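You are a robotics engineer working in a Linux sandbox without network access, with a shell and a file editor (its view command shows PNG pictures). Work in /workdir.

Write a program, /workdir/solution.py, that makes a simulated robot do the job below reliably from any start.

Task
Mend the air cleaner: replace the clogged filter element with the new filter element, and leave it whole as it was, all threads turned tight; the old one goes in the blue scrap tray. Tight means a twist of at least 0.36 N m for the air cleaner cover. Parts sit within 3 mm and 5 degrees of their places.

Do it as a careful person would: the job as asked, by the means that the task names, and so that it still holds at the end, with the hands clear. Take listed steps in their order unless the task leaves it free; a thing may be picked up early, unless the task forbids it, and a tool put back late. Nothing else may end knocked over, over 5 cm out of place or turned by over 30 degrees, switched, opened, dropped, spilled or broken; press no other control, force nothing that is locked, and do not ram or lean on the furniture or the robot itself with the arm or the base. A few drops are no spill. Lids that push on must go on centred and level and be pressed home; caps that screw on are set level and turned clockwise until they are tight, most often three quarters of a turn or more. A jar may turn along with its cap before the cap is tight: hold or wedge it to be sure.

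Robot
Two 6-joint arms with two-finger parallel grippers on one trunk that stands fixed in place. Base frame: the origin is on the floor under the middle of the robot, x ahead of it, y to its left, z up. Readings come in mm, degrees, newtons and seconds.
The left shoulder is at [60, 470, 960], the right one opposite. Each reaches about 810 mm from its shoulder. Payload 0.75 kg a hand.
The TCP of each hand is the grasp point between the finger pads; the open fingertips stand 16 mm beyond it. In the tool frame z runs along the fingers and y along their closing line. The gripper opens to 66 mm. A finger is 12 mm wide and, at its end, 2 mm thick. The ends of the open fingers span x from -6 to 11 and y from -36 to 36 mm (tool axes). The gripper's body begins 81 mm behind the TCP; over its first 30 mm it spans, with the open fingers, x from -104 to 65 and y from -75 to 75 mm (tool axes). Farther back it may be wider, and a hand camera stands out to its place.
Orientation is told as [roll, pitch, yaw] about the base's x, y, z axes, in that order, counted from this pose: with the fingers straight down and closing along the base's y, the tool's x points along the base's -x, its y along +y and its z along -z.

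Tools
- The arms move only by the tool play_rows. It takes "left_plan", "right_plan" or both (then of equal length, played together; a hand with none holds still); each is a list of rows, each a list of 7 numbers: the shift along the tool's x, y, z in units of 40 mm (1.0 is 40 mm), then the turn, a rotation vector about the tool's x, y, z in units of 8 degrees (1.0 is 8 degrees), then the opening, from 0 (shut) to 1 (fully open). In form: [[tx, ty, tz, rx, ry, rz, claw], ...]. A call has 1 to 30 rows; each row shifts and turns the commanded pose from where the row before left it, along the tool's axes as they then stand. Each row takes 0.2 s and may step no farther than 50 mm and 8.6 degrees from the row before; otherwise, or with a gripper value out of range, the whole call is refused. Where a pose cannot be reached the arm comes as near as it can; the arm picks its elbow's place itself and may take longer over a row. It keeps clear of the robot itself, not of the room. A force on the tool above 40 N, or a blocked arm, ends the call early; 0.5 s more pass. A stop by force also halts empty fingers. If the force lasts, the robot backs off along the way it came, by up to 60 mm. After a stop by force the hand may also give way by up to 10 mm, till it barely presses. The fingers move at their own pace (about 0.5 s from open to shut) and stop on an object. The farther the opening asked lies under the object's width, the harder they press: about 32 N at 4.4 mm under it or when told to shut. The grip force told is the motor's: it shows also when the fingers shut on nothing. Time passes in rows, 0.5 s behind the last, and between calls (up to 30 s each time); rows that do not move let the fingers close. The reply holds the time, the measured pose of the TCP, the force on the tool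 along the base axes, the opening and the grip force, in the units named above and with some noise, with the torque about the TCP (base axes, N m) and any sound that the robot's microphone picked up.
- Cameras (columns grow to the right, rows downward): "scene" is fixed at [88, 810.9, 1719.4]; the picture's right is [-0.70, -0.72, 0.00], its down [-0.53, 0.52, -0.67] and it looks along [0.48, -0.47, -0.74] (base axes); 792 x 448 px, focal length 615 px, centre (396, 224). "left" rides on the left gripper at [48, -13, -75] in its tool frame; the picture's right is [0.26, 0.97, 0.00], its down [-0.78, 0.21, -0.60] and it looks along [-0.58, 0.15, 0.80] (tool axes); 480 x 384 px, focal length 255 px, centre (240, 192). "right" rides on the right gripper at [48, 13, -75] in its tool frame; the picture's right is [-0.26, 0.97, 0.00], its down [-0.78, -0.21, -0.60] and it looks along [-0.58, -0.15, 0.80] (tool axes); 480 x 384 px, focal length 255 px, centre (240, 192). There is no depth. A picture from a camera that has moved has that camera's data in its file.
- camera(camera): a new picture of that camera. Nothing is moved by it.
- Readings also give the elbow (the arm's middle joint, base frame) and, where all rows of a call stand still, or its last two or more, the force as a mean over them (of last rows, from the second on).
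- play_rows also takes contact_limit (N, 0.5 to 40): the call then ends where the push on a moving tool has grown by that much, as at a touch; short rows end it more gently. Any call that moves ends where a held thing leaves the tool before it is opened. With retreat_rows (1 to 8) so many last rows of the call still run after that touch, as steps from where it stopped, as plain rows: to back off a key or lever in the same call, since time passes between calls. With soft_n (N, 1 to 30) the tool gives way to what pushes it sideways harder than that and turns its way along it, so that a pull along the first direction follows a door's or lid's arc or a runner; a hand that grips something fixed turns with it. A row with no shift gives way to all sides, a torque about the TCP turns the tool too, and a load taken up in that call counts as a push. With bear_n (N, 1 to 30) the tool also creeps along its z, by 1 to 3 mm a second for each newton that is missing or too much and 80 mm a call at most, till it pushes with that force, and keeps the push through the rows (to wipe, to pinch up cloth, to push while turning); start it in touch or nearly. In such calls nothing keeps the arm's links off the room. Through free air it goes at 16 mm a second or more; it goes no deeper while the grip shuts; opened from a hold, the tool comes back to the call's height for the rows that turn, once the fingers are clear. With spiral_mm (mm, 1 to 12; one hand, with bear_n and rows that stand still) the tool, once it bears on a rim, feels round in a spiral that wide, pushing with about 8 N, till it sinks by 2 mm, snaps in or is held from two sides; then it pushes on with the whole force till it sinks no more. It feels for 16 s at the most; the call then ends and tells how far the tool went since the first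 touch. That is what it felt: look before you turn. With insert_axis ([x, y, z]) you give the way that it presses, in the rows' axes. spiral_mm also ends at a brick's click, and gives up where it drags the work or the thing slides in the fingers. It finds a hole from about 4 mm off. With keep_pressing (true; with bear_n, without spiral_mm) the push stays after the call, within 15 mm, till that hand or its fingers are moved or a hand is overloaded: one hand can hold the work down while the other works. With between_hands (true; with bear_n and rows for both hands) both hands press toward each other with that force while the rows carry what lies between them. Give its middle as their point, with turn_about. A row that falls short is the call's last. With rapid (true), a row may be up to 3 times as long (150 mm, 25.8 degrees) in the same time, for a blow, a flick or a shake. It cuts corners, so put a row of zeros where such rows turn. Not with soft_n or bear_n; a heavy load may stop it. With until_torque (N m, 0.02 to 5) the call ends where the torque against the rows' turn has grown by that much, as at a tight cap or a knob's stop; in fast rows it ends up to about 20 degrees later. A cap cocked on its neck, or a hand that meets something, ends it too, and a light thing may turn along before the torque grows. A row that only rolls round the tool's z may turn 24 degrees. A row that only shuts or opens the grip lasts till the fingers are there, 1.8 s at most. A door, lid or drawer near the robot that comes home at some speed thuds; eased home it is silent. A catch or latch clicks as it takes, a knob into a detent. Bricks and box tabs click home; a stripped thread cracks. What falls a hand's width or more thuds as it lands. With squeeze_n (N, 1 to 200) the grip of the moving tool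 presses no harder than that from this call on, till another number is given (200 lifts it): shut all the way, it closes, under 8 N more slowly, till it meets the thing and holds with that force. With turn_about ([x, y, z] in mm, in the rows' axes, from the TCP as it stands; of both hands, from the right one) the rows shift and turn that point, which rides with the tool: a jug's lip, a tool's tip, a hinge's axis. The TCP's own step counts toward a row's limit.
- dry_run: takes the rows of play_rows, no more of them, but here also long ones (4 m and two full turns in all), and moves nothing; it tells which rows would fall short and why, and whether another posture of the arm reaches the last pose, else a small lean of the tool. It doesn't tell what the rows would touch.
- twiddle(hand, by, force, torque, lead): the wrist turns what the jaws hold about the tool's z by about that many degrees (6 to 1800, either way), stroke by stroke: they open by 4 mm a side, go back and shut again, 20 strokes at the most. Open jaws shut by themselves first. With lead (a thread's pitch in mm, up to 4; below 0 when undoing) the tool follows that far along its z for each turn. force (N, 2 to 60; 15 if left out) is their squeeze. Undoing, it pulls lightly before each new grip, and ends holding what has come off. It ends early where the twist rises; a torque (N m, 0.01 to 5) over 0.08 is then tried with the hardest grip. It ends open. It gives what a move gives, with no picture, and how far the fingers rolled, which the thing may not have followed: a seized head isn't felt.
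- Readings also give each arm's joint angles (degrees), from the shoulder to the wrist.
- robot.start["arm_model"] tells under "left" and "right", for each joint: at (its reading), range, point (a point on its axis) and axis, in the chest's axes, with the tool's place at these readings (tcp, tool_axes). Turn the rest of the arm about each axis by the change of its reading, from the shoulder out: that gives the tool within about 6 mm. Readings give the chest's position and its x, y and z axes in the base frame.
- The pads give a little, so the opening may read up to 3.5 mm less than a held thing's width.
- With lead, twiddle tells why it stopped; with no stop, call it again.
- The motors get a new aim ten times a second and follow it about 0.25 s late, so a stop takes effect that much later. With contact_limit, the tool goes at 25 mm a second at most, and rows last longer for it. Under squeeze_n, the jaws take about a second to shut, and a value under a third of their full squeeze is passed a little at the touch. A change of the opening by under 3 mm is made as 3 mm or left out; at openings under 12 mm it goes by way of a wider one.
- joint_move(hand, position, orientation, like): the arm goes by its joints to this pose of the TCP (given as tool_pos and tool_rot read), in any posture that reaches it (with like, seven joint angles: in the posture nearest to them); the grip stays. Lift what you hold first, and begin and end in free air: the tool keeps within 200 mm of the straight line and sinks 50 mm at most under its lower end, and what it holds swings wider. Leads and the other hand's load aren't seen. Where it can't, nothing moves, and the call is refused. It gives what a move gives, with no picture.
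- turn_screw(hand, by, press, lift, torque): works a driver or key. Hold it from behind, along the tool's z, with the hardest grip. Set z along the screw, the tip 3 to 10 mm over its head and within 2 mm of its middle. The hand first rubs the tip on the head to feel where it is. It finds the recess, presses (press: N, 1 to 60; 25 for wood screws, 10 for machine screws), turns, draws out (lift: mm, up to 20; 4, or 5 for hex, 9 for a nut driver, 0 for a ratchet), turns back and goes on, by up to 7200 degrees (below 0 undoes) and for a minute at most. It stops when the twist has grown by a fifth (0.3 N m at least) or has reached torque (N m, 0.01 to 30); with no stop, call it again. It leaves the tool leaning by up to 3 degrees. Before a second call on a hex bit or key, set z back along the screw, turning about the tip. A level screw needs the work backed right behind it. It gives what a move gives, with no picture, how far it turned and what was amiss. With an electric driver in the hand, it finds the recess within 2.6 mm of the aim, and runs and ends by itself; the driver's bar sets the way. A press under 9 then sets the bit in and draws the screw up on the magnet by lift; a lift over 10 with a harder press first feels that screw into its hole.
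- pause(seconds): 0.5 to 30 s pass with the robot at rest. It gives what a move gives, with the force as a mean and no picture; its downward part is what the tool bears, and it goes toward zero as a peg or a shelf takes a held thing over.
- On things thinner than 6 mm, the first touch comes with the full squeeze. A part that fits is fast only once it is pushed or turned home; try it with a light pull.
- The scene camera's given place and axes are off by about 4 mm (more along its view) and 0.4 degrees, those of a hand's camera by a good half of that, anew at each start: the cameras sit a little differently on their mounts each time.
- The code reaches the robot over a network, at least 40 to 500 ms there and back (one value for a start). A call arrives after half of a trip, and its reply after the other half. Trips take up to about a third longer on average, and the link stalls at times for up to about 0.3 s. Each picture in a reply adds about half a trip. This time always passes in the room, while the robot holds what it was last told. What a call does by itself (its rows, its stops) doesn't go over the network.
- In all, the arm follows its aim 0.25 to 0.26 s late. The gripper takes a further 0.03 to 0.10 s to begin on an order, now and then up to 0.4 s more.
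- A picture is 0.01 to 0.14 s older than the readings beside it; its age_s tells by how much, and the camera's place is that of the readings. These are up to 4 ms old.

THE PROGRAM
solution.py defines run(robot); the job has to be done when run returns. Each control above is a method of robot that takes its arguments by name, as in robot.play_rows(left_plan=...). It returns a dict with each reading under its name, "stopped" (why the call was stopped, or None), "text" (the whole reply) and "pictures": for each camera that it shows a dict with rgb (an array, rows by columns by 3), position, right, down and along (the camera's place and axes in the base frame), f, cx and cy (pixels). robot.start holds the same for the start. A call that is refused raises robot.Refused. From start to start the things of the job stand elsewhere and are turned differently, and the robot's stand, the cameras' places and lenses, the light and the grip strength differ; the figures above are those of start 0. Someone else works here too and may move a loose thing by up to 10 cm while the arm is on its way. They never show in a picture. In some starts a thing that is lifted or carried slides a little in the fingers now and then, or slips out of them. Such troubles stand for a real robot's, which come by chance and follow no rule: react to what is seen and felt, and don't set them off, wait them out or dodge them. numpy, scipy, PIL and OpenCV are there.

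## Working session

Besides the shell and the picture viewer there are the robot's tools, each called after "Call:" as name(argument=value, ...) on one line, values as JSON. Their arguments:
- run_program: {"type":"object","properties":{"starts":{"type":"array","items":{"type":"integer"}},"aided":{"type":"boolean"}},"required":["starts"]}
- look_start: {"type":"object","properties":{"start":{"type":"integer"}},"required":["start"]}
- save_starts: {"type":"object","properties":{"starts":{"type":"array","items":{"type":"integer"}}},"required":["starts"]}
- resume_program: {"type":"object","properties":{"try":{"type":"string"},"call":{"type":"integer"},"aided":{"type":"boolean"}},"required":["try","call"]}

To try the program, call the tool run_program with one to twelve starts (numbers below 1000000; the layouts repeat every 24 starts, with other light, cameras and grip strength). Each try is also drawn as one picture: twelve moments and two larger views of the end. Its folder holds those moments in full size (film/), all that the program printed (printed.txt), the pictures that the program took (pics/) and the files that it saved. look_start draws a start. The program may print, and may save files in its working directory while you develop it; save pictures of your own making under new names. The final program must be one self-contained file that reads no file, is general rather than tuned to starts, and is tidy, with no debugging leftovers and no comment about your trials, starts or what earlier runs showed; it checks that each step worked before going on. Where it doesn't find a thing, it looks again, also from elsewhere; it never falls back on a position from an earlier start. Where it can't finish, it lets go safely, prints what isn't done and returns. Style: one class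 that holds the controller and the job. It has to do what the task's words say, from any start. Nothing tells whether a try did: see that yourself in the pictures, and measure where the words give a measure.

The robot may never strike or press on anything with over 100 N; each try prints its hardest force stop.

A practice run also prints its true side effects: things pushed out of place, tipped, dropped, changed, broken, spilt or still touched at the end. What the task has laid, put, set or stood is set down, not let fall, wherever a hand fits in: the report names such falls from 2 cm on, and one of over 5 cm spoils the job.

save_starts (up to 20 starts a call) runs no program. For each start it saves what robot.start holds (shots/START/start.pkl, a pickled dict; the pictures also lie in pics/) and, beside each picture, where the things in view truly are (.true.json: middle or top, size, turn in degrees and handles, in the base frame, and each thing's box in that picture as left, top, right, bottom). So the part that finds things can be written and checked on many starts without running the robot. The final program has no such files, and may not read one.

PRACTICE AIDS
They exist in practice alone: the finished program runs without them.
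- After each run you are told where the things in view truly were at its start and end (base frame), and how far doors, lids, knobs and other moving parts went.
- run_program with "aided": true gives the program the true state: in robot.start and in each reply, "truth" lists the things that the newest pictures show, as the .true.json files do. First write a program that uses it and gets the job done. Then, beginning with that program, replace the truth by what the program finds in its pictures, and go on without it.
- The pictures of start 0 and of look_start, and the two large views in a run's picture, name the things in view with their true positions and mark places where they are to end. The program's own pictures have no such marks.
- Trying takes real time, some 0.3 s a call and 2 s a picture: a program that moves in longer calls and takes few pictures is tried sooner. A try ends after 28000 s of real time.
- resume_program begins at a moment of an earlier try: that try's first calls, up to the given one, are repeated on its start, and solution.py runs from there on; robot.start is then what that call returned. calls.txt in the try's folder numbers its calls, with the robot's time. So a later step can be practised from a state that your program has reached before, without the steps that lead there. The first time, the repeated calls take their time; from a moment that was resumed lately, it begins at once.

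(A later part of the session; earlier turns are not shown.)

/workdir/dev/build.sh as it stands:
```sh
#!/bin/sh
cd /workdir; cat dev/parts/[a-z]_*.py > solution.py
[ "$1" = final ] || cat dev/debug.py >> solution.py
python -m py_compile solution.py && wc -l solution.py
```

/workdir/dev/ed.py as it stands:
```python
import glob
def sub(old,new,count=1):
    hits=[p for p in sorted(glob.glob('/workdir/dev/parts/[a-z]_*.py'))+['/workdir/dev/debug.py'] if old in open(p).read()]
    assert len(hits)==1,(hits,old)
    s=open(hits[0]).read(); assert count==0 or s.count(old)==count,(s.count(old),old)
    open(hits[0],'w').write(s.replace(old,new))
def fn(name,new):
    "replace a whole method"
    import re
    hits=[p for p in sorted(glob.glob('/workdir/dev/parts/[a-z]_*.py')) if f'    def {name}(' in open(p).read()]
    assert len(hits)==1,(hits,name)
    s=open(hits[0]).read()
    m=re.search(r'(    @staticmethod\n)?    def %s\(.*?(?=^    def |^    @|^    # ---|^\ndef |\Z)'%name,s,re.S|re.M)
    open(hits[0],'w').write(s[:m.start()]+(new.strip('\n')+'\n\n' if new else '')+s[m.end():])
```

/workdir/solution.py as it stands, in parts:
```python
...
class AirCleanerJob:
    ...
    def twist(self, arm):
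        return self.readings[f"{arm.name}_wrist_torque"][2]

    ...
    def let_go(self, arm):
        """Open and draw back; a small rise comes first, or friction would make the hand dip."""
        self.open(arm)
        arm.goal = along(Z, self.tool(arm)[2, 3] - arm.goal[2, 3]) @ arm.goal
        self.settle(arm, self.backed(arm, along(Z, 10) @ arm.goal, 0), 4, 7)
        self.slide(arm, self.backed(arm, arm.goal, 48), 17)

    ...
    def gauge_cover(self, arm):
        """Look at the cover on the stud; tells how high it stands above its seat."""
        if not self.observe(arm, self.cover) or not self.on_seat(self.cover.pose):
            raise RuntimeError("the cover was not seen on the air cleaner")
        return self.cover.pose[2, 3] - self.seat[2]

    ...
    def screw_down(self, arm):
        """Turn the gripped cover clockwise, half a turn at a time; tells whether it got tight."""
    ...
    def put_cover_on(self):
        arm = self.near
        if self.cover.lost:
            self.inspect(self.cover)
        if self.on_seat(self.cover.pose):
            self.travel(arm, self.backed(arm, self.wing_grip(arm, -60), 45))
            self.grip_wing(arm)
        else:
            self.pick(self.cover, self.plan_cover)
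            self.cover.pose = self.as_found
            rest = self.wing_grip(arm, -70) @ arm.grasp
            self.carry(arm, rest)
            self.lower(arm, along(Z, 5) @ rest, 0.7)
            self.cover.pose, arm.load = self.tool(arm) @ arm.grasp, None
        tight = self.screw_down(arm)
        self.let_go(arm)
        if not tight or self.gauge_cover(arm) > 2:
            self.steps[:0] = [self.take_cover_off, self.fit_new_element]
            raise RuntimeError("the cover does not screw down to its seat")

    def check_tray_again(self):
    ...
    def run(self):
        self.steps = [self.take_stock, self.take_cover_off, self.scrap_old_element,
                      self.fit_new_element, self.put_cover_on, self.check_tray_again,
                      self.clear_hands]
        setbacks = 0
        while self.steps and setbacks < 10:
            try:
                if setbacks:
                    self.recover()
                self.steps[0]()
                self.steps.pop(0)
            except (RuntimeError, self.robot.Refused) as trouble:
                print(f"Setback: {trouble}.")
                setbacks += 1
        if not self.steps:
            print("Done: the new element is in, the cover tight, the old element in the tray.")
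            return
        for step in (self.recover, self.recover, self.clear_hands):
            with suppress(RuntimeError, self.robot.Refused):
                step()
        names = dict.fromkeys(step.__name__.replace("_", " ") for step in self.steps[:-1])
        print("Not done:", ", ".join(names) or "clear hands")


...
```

View /workdir/runs/032_start141/film.png

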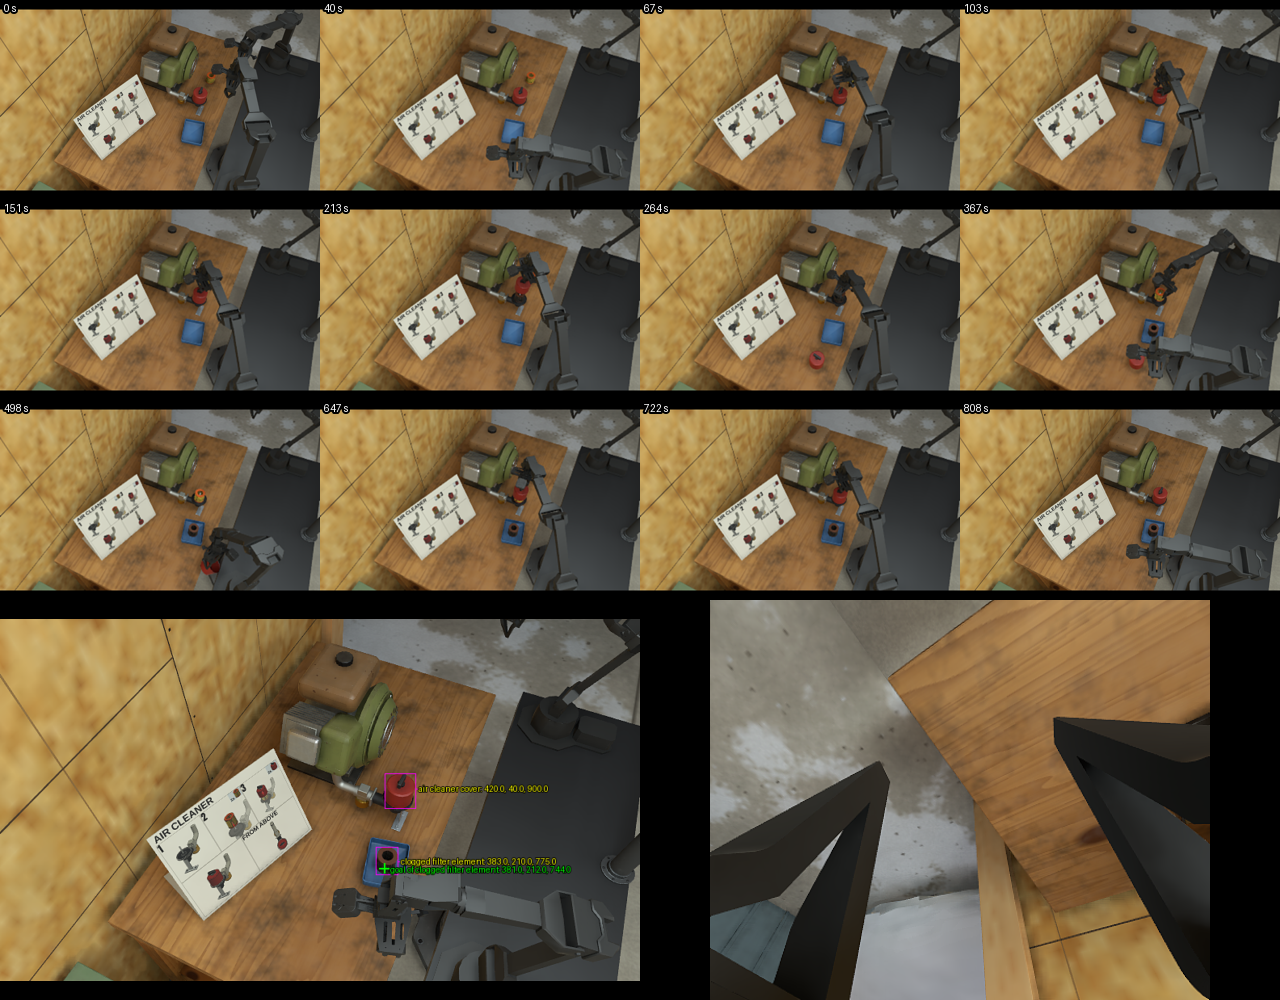

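```bash
cd /workdir/dev; cat > e.py <<'E'
from ed import *
sub("""        tight = self.screw_down(arm)
        self.let_go(arm)
        if not tight or self.gauge_cover(arm) > 2:
            self.steps[:0] = [self.take_cover_off, self.fit_new_element]
            raise RuntimeError("the cover does not screw down to its seat")
""","""        tight, twist = self.screw_down(arm), self.twist(arm)
        self.let_go(arm)
        if not tight or self.gauge_cover(arm) > 2:
            self.steps[:0] = [self.take_cover_off, self.fit_new_element]
            raise RuntimeError("the cover does not screw down to its seat")
        print(f"The cover is down on its seat, tightened to a reading of {twist:.2f} N m.")
""")
sub("""        setbacks = 0
""","""        setbacks, troubles = 0, (RuntimeError, ValueError, self.robot.Refused)
""")
sub("except (RuntimeError, self.robot.Refused) as trouble:","except troubles as trouble:")
sub("with suppress(RuntimeError, self.robot.Refused):","with suppress(*troubles):")
E
PYTHONPATH=. python e.py; ./build.sh final; cp ../solution.py final_033.py; awk 'length>100' ../solution.py; grep -n -E "Debug|open\(|pickle|truth" ../solution.py
```

```text
1337 solution.py
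557:    def open(self, arm):
1070:        self.open(arm)
1151:            self.open(arm)
1180:            self.open(arm)
1202:            self.open(arm)
```

Call:
run_program(starts=[216,217,218,219,220,221,226,228,232,233,235,238])

```text
start 216: the program ran to its end; ended at 607 s after 422 calls; force stops 0; side effects: none; picture: runs/033_start216/film.png
truly, at the start (base frame, mm): new filter element middle [518.0, -96.0, 771.0], turned -20.0 degrees; air cleaner cover middle [470.0, 140.0, 900.0], turned -90.0 degrees; intake scrap top [443.0, 313.0, 744.0], turned -117.0 degrees; blue scrap tray middle [443.0, 313.0, 755.0], turned -117.0 degrees
truly, at the end (base frame, mm): air cleaner cover middle [470.0, 140.0, 900.0], turned 88.0 degrees; clogged filter element middle [444.0, 311.0, 775.0], turned 65.0 degrees; intake scrap top [443.0, 313.0, 744.0], turned -117.0 degrees; blue scrap tray middle [443.0, 313.0, 755.0], turned -117.0 degrees
The cover is down on its seat, tightened to a reading of 0.69 N m.
Done: the new element is in, the cover tight, the old element in the tray.

start 217: the program ran to its end; ended at 574 s after 366 calls; force stops 0; side effects: none; picture: runs/033_start217/film.png
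truly, at the start (base frame, mm): new filter element middle [288.0, -180.0, 771.0], turned -71.0 degrees; air cleaner cover middle [370.0, 40.0, 900.0], turned -90.0 degrees; intake scrap top [454.0, 310.0, 744.0], turned -120.0 degrees; blue scrap tray middle [454.0, 310.0, 755.0], turned -120.0 degrees
truly, at the end (base frame, mm): air cleaner cover middle [370.0, 40.0, 900.0], turned 87.0 degrees; clogged filter element middle [456.0, 307.0, 775.0], turned -43.0 degrees; intake scrap top [454.0, 310.0, 744.0], turned -120.0 degrees; blue scrap tray middle [454.0, 310.0, 755.0], turned -120.0 degrees
The cover is down on its seat, tightened to a reading of 0.69 N m.
Done: the new element is in, the cover tight, the old element in the tray.

start 218: the program ran to its end; ended at 547 s after 357 calls; force stops 0; side effects: none; picture: runs/033_start218/film.png
truly, at the start (base frame, mm): new filter element middle [511.0, -83.0, 771.0], turned 1.0 degrees; air cleaner cover middle [370.0, -160.0, 900.0], turned -90.0 degrees; intake scrap top [343.0, 94.0, 744.0], turned -71.0 degrees; blue scrap tray middle [343.0, 94.0, 755.0], turned -71.0 degrees
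truly, at the end (base frame, mm): air cleaner cover middle [370.0, -160.0, 900.0], turned -93.0 degrees; clogged filter element middle [343.0, 96.0, 775.0], turned -79.0 degrees; intake scrap top [343.0, 94.0, 744.0], turned -71.0 degrees
The cover is down on its seat, tightened to a reading of 0.66 N m.
Done: the new element is in, the cover tight, the old element in the tray.

start 219: the program ran to its end; ended at 616 s after 398 calls; force stops 0; side effects: none; picture: runs/033_start219/film.png
truly, at the start (base frame, mm): new filter element middle [384.0, 111.0, 771.0], turned 146.0 degrees; air cleaner cover middle [420.0, 40.0, 900.0], turned -90.0 degrees; intake scrap top [389.0, 274.0, 744.0], turned -60.0 degrees; blue scrap tray middle [389.0, 274.0, 755.0], turned -60.0 degrees
truly, at the end (base frame, mm): air cleaner cover middle [420.0, 40.0, 900.0], turned -94.0 degrees; clogged filter element middle [390.0, 273.0, 775.0], turned -113.0 degrees; intake scrap top [389.0, 274.0, 744.0], turned -60.0 degrees
Setback: the cover slipped out of the left hand.
The cover is down on its seat, tightened to a reading of 0.67 N m.
Done: the new element is in, the cover tight, the old element in the tray.

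start 220: the program ran to its end; ended at 511 s after 364 calls; force stops 0; side effects: none; picture: runs/033_start220/film.png
truly, at the start (base frame, mm): new filter element middle [546.0, -169.0, 771.0], turned 18.0 degrees; air cleaner cover middle [470.0, 90.0, 900.0], turned -90.0 degrees; intake scrap top [448.0, 365.0, 744.0], turned -108.0 degrees; blue scrap tray middle [448.0, 365.0, 755.0], turned -108.0 degrees
truly, at the end (base frame, mm): air cleaner cover middle [470.0, 90.0, 900.0], turned 73.0 degrees; clogged filter element middle [448.0, 364.0, 775.0], turned 90.0 degrees; intake scrap top [448.0, 365.0, 744.0], turned -108.0 degrees; blue scrap tray middle [448.0, 365.0, 755.0], turned -108.0 degrees
The cover is down on its seat, tightened to a reading of 0.66 N m.
Done: the new element is in, the cover tight, the old element in the tray.

start 221: the program ran to its end; ended at 459 s after 342 calls; force stops 0; side effects: none; picture: runs/033_start221/film.png
truly, at the start (base frame, mm): new filter element middle [321.0, -203.0, 771.0], turned -136.0 degrees; air cleaner cover middle [370.0, 40.0, 900.0], turned -90.0 degrees; intake scrap top [435.0, 205.0, 744.0], turned -69.0 degrees; blue scrap tray middle [435.0, 205.0, 755.0], turned -69.0 degrees
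truly, at the end (base frame, mm): air cleaner cover middle [370.0, 40.0, 900.0], turned 85.0 degrees; clogged filter element middle [436.0, 205.0, 775.0], turned 175.0 degrees; intake scrap top [435.0, 205.0, 744.0], turned -69.0 degrees
The cover is down on its seat, tightened to a reading of 0.70 N m.
Done: the new element is in, the cover tight, the old element in the tray.

start 226: the program ran to its end; ended at 510 s after 361 calls; force stops 0; side effects: none; picture: runs/033_start226/film.png
truly, at the start (base frame, mm): new filter element middle [373.0, -243.0, 771.0], turned 169.0 degrees; air cleaner cover middle [370.0, -10.0, 900.0], turned -90.0 degrees; intake scrap top [375.0, 172.0, 744.0], turned -85.0 degrees; blue scrap tray middle [375.0, 172.0, 755.0], turned -85.0 degrees
truly, at the end (base frame, mm): air cleaner cover middle [370.0, -10.0, 900.0], turned -107.0 degrees; clogged filter element middle [375.0, 171.0, 775.0], turned -79.0 degrees
The cover is down on its seat, tightened to a reading of 0.70 N m.
Done: the new element is in, the cover tight, the old element in the tray.

start 228: the program ran to its end; ended at 525 s after 359 calls; force stops 0; side effects: none; picture: runs/033_start228/film.png
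truly, at the start (base frame, mm): new filter element middle [320.0, -164.0, 771.0], turned -167.0 degrees; air cleaner cover middle [370.0, 40.0, 900.0], turned -90.0 degrees; intake scrap top [457.0, 166.0, 744.0], turned -115.0 degrees; blue scrap tray middle [457.0, 166.0, 755.0], turned -115.0 degrees
truly, at the end (base frame, mm): air cleaner cover middle [370.0, 40.0, 900.0], turned -149.0 degrees; clogged filter element middle [459.0, 166.0, 775.0], turned -114.0 degrees; intake scrap top [457.0, 166.0, 744.0], turned -115.0 degrees
The cover is down on its seat, tightened to a reading of 0.66 N m.
Done: the new element is in, the cover tight, the old element in the tray.

start 232: the program ran to its end; ended at 481 s after 356 calls; force stops 0; side effects: none; picture: runs/033_start232/film.png
truly, at the start (base frame, mm): new filter element middle [429.0, -142.0, 771.0], turned -25.0 degrees; air cleaner cover middle [370.0, -10.0, 900.0], turned -90.0 degrees; intake scrap top [403.0, 185.0, 744.0], turned -116.0 degrees; blue scrap tray middle [403.0, 185.0, 755.0], turned -116.0 degrees
truly, at the end (base frame, mm): air cleaner cover middle [370.0, -10.0, 900.0], turned -94.0 degrees; clogged filter element middle [403.0, 186.0, 775.0], turned -67.0 degrees; intake scrap top [403.0, 185.0, 744.0], turned -116.0 degrees
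The cover is down on its seat, tightened to a reading of 0.67 N m.
Done: the new element is in, the cover tight, the old element in the tray.

start 233: the program ran to its end; ended at 538 s after 367 calls; force stops 0; side effects: none; picture: runs/033_start233/film.png
truly, at the start (base frame, mm): new filter element middle [446.0, -31.0, 771.0], turned -149.0 degrees; air cleaner cover middle [420.0, 90.0, 900.0], turned -90.0 degrees; intake scrap top [393.0, 302.0, 744.0], turned -94.0 degrees; blue scrap tray middle [393.0, 302.0, 755.0], turned -94.0 degrees
truly, at the end (base frame, mm): air cleaner cover middle [420.0, 90.0, 900.0], turned 88.0 degrees; clogged filter element middle [395.0, 302.0, 775.0], turned 54.0 degrees; intake scrap top [393.0, 302.0, 744.0], turned -94.0 degrees; blue scrap tray middle [393.0, 302.0, 755.0], turned -94.0 degrees
The cover is down on its seat, tightened to a reading of 0.68 N m.
Done: the new element is in, the cover tight, the old element in the tray.

start 235: the program ran to its end; ended at 552 s after 390 calls; force stops 0; side effects: none; picture: runs/033_start235/film.png
truly, at the start (base frame, mm): new filter element middle [331.0, -226.0, 771.0], turned -151.0 degrees; air cleaner cover middle [420.0, -60.0, 900.0], turned -90.0 degrees; intake scrap top [389.0, 145.0, 744.0], turned -103.0 degrees; blue scrap tray middle [389.0, 145.0, 755.0], turned -103.0 degrees
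truly, at the end (base frame, mm): air cleaner cover middle [420.0, -60.0, 900.0], turned -93.0 degrees; clogged filter element middle [387.0, 145.0, 775.0], turned -79.0 degrees; intake scrap top [389.0, 145.0, 744.0], turned -103.0 degrees
Setback: the clogged element slipped out of the right hand.
The cover is down on its seat, tightened to a reading of 0.67 N m.
Done: the new element is in, the cover tight, the old element in the tray.

start 238: the program ran to its end; ended at 546 s after 371 calls; force stops 0; side effects: none; picture: runs/033_start238/film.png
truly, at the start (base frame, mm): new filter element middle [430.0, -350.0, 771.0], turned 179.0 degrees; air cleaner cover middle [370.0, -60.0, 900.0], turned -90.0 degrees; intake scrap top [365.0, 191.0, 744.0], turned -104.0 degrees; blue scrap tray middle [365.0, 191.0, 755.0], turned -104.0 degrees
truly, at the end (base frame, mm): air cleaner cover middle [370.0, -60.0, 900.0], turned -93.0 degrees; clogged filter element middle [368.0, 192.0, 775.0], turned 91.0 degrees; intake scrap top [365.0, 191.0, 744.0], turned -104.0 degrees
The cover is down on its seat, tightened to a reading of 0.70 N m.
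Done: the new element is in, the cover tight, the old element in the tray.
```

```bash
cd /workdir/runs; cmp ../solution.py ../dev/final_033.py && echo same; tail -42 033_start228/calls.txt | tr '\n' ';'; echo; ls 033_start228; python - <<'E'
import cv2,glob,numpy as np
ims=[]
for d in sorted(glob.glob('/workdir/runs/033_start*')):
    im=cv2.imread(d+'/film.png')[619:981,0:640].copy()
    cv2.putText(im,d[-3:],(5,25),0,.9,(0,0,0),3); ims.append(cv2.resize(im,(480,272),interpolation=cv2.INTER_AREA))
cv2.imwrite('/workdir/dev/a.jpg',np.vstack([np.hstack(ims[i:i+3]) for i in range(0,12,3)]),[1,88])
E
```

```text
same
318 456.0 s play_rows;319 462.9 s play_rows;320 464.1 s play_rows;321 466.8 s play_rows;322 466.9 s camera;323 467.9 s play_rows;324 468.8 s play_rows;325 470.0 s play_rows;326 475.7 s play_rows;327 476.9 s play_rows;328 479.6 s play_rows;329 479.7 s camera;330 480.7 s play_rows;331 481.9 s play_rows;332 487.6 s play_rows;333 488.9 s play_rows;334 491.5 s play_rows;335 491.6 s camera;336 492.6 s play_rows;337 493.9 s play_rows;338 500.4 s play_rows;339 501.2 s play_rows;340 502.1 s play_rows;341 502.9 s play_rows;342 503.8 s play_rows;343 504.7 s play_rows;344 505.5 s play_rows;345 506.4 s play_rows;346 507.2 s play_rows;347 508.1 s play_rows;348 509.3 s play_rows;349 510.4 s play_rows;350 511.6 s play_rows;351 512.9 s play_rows;352 514.2 s play_rows;353 514.3 s camera;354 515.3 s joint_move;355 519.6 s play_rows;356 519.8 s camera;357 521.4 s play_rows;358 521.5 s camera;359 525.4 s play_rows;
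calls.txt
film
film.png
pics
printed.txt
solution.py
```

View /workdir/dev/a.jpg

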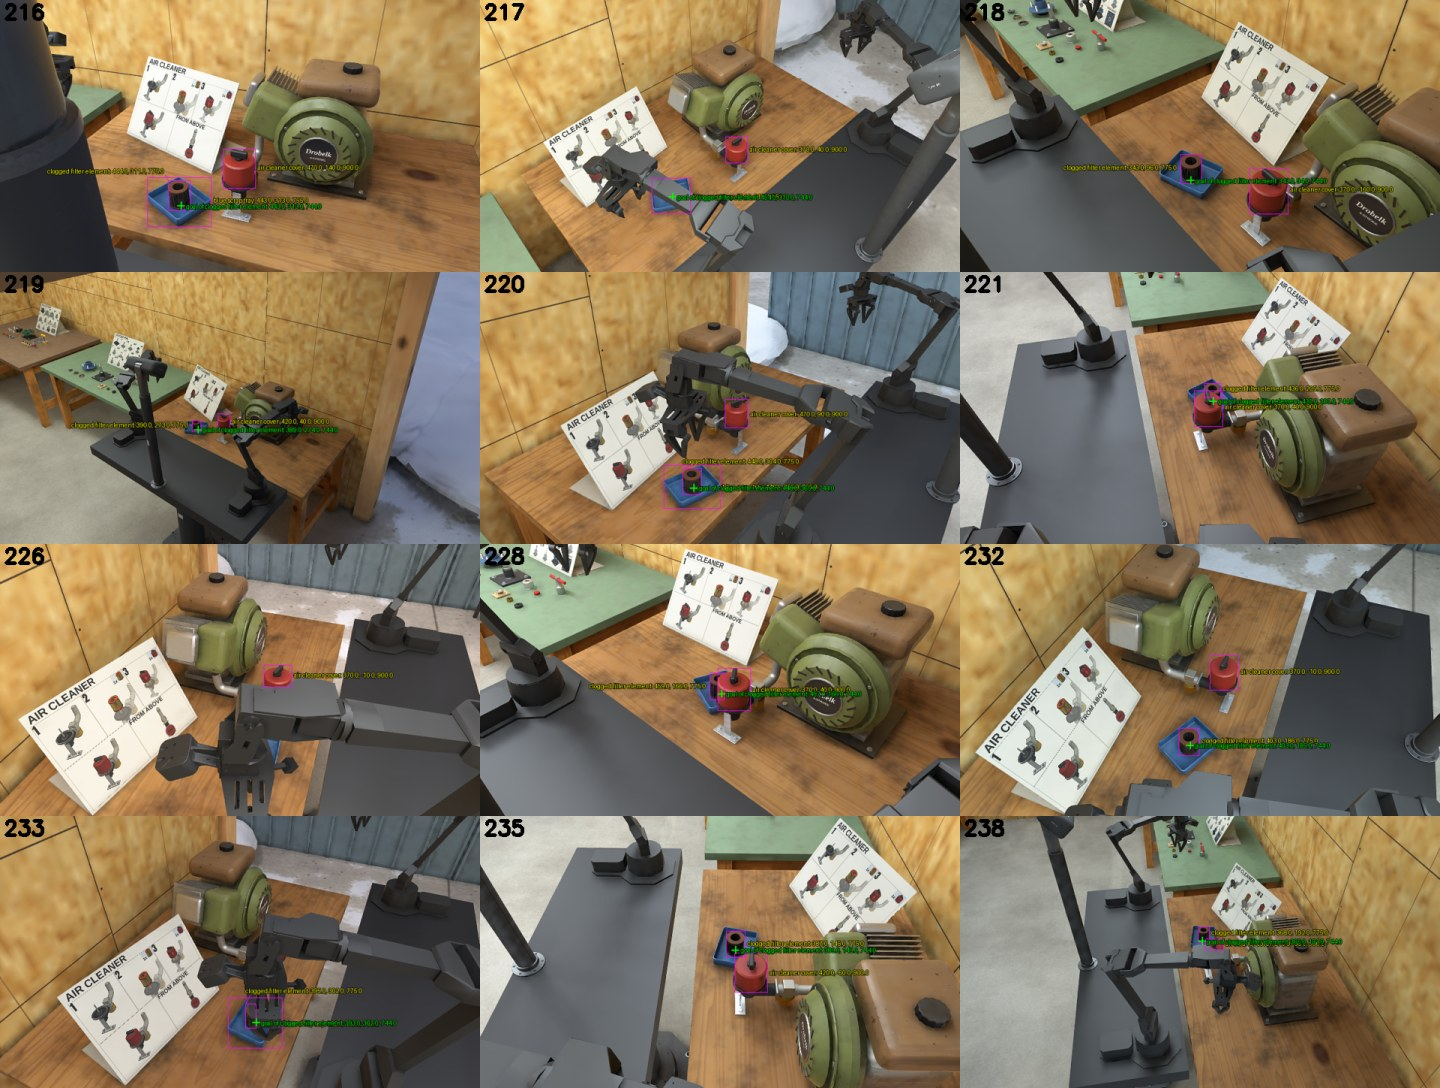

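```bash
cd /workdir; cat > solution.py <<'E'
def run(robot):
    r = robot.start
    h = 'left' if r['left_gripper_width'] < 30 else 'right'
    print(h, r[h + '_gripper_width'], r[h + '_wrist_torque'], r[h + '_tool_rot'], r[h + '_tool_pos'])
    for name, steps in (('back', [-2] * 22), ('on', [2] * 24)):
        out = []
        for a in steps:
            r = robot.play_rows(**{h + '_plan': [[0, 0, 0, 0, 0, a / 8, 0]]})
            extra = [l for l in r['text'].splitlines() if 'sound' in l or 'crack' in l]
            out.append('%.0f:%.2f%s' % (r[h + '_tool_rot'][2], r[h + '_wrist_torque'][2], ''.join(extra)))
            if r[h + '_wrist_torque'][2] > 0.65 and a > 0: break
        print(name, ' '.join(out))
E
```

```text
(no output)
```

Call:
resume_program(try="033_start228", call=347)

```text
start 228: the program ran to its end; ended at 546 s after 44 calls; force stops 0; side effects: intake cover is still touched; picture: runs/034_start228/film.png
truly, at the start (base frame, mm): new filter element middle [320.0, -164.0, 771.0], turned -167.0 degrees; air cleaner cover middle [370.0, 40.0, 900.0], turned -90.0 degrees; intake scrap top [457.0, 166.0, 744.0], turned -115.0 degrees; blue scrap tray middle [457.0, 166.0, 755.0], turned -115.0 degrees
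truly, at the end (base frame, mm): new filter element middle [370.0, 40.0, 883.0], turned -155.0 degrees; air cleaner cover middle [370.0, 40.0, 900.0], turned -149.0 degrees; clogged filter element middle [459.0, 166.0, 775.0], turned -114.0 degrees; intake scrap top [457.0, 166.0, 744.0], turned -115.0 degrees; blue scrap tray middle [457.0, 166.0, 755.0], turned -115.0 degrees
left 13.3 [0.18, 0.08, 0.64] [0.2, 0.9, -157.4] [368.5, 37.6, 943.8]
back -158:0.39 -156:0.30 -154:0.28 -152:0.21 -150:0.27 -149:0.22 -148:-0.02 -147:-0.20 -146:-0.32 -145:-0.52 -143:-0.54 -141:-0.56 -139:-0.60 -134:-0.06 -132:-0.08 -131:-0.09 -129:-0.05 -126:-0.07 -124:-0.07 -122:-0.07 -120:-0.09 -119:-0.10
on -119:0.07 -121:0.06 -123:0.09 -125:0.09 -127:0.07 -129:0.09 -131:0.10 -133:0.05 -135:0.05 -137:0.11 -139:0.10 -141:0.09 -142:0.21 -144:0.24 -145:0.39 -146:0.45 -148:0.54 -150:0.56 -152:0.57 -154:0.65 -156:0.63 -158:0.66
```

```bash
cd /workdir; cp dev/final_033.py solution.py; cmp solution.py runs/033_start228/solution.py && echo restored
```

```text
restored
```

```bash
cd /workdir; for d in runs/033_start*; do cmp -s solution.py $d/solution.py || echo "differs: $d"; done; python -m py_compile solution.py && echo compiles; grep -c "^class " solution.py; grep -n -E "^(import|from) " solution.py; grep -n -i -E "debug|pickle|truth|practice|trial" solution.py; cat runs/033_start*/printed.txt | sort | uniq -c
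```

```text
compiles
1
10:from contextlib import suppress
11:from itertools import chain
12:from types import SimpleNamespace as Record
14:import cv2
15:import numpy as np
16:from numpy.linalg import inv, norm
17:from scipy.optimize import least_squares
18:from scipy.spatial.transform import Rotation
     12 Done: the new element is in, the cover tight, the old element in the tray.
      1 Setback: the clogged element slipped out of the right hand.
      1 Setback: the cover slipped out of the left hand.
      3 The cover is down on its seat, tightened to a reading of 0.66 N m.
      3 The cover is down on its seat, tightened to a reading of 0.67 N m.
      1 The cover is down on its seat, tightened to a reading of 0.68 N m.
      2 The cover is down on its seat, tightened to a reading of 0.69 N m.
      3 The cover is down on its seat, tightened to a reading of 0.70 N m.
```

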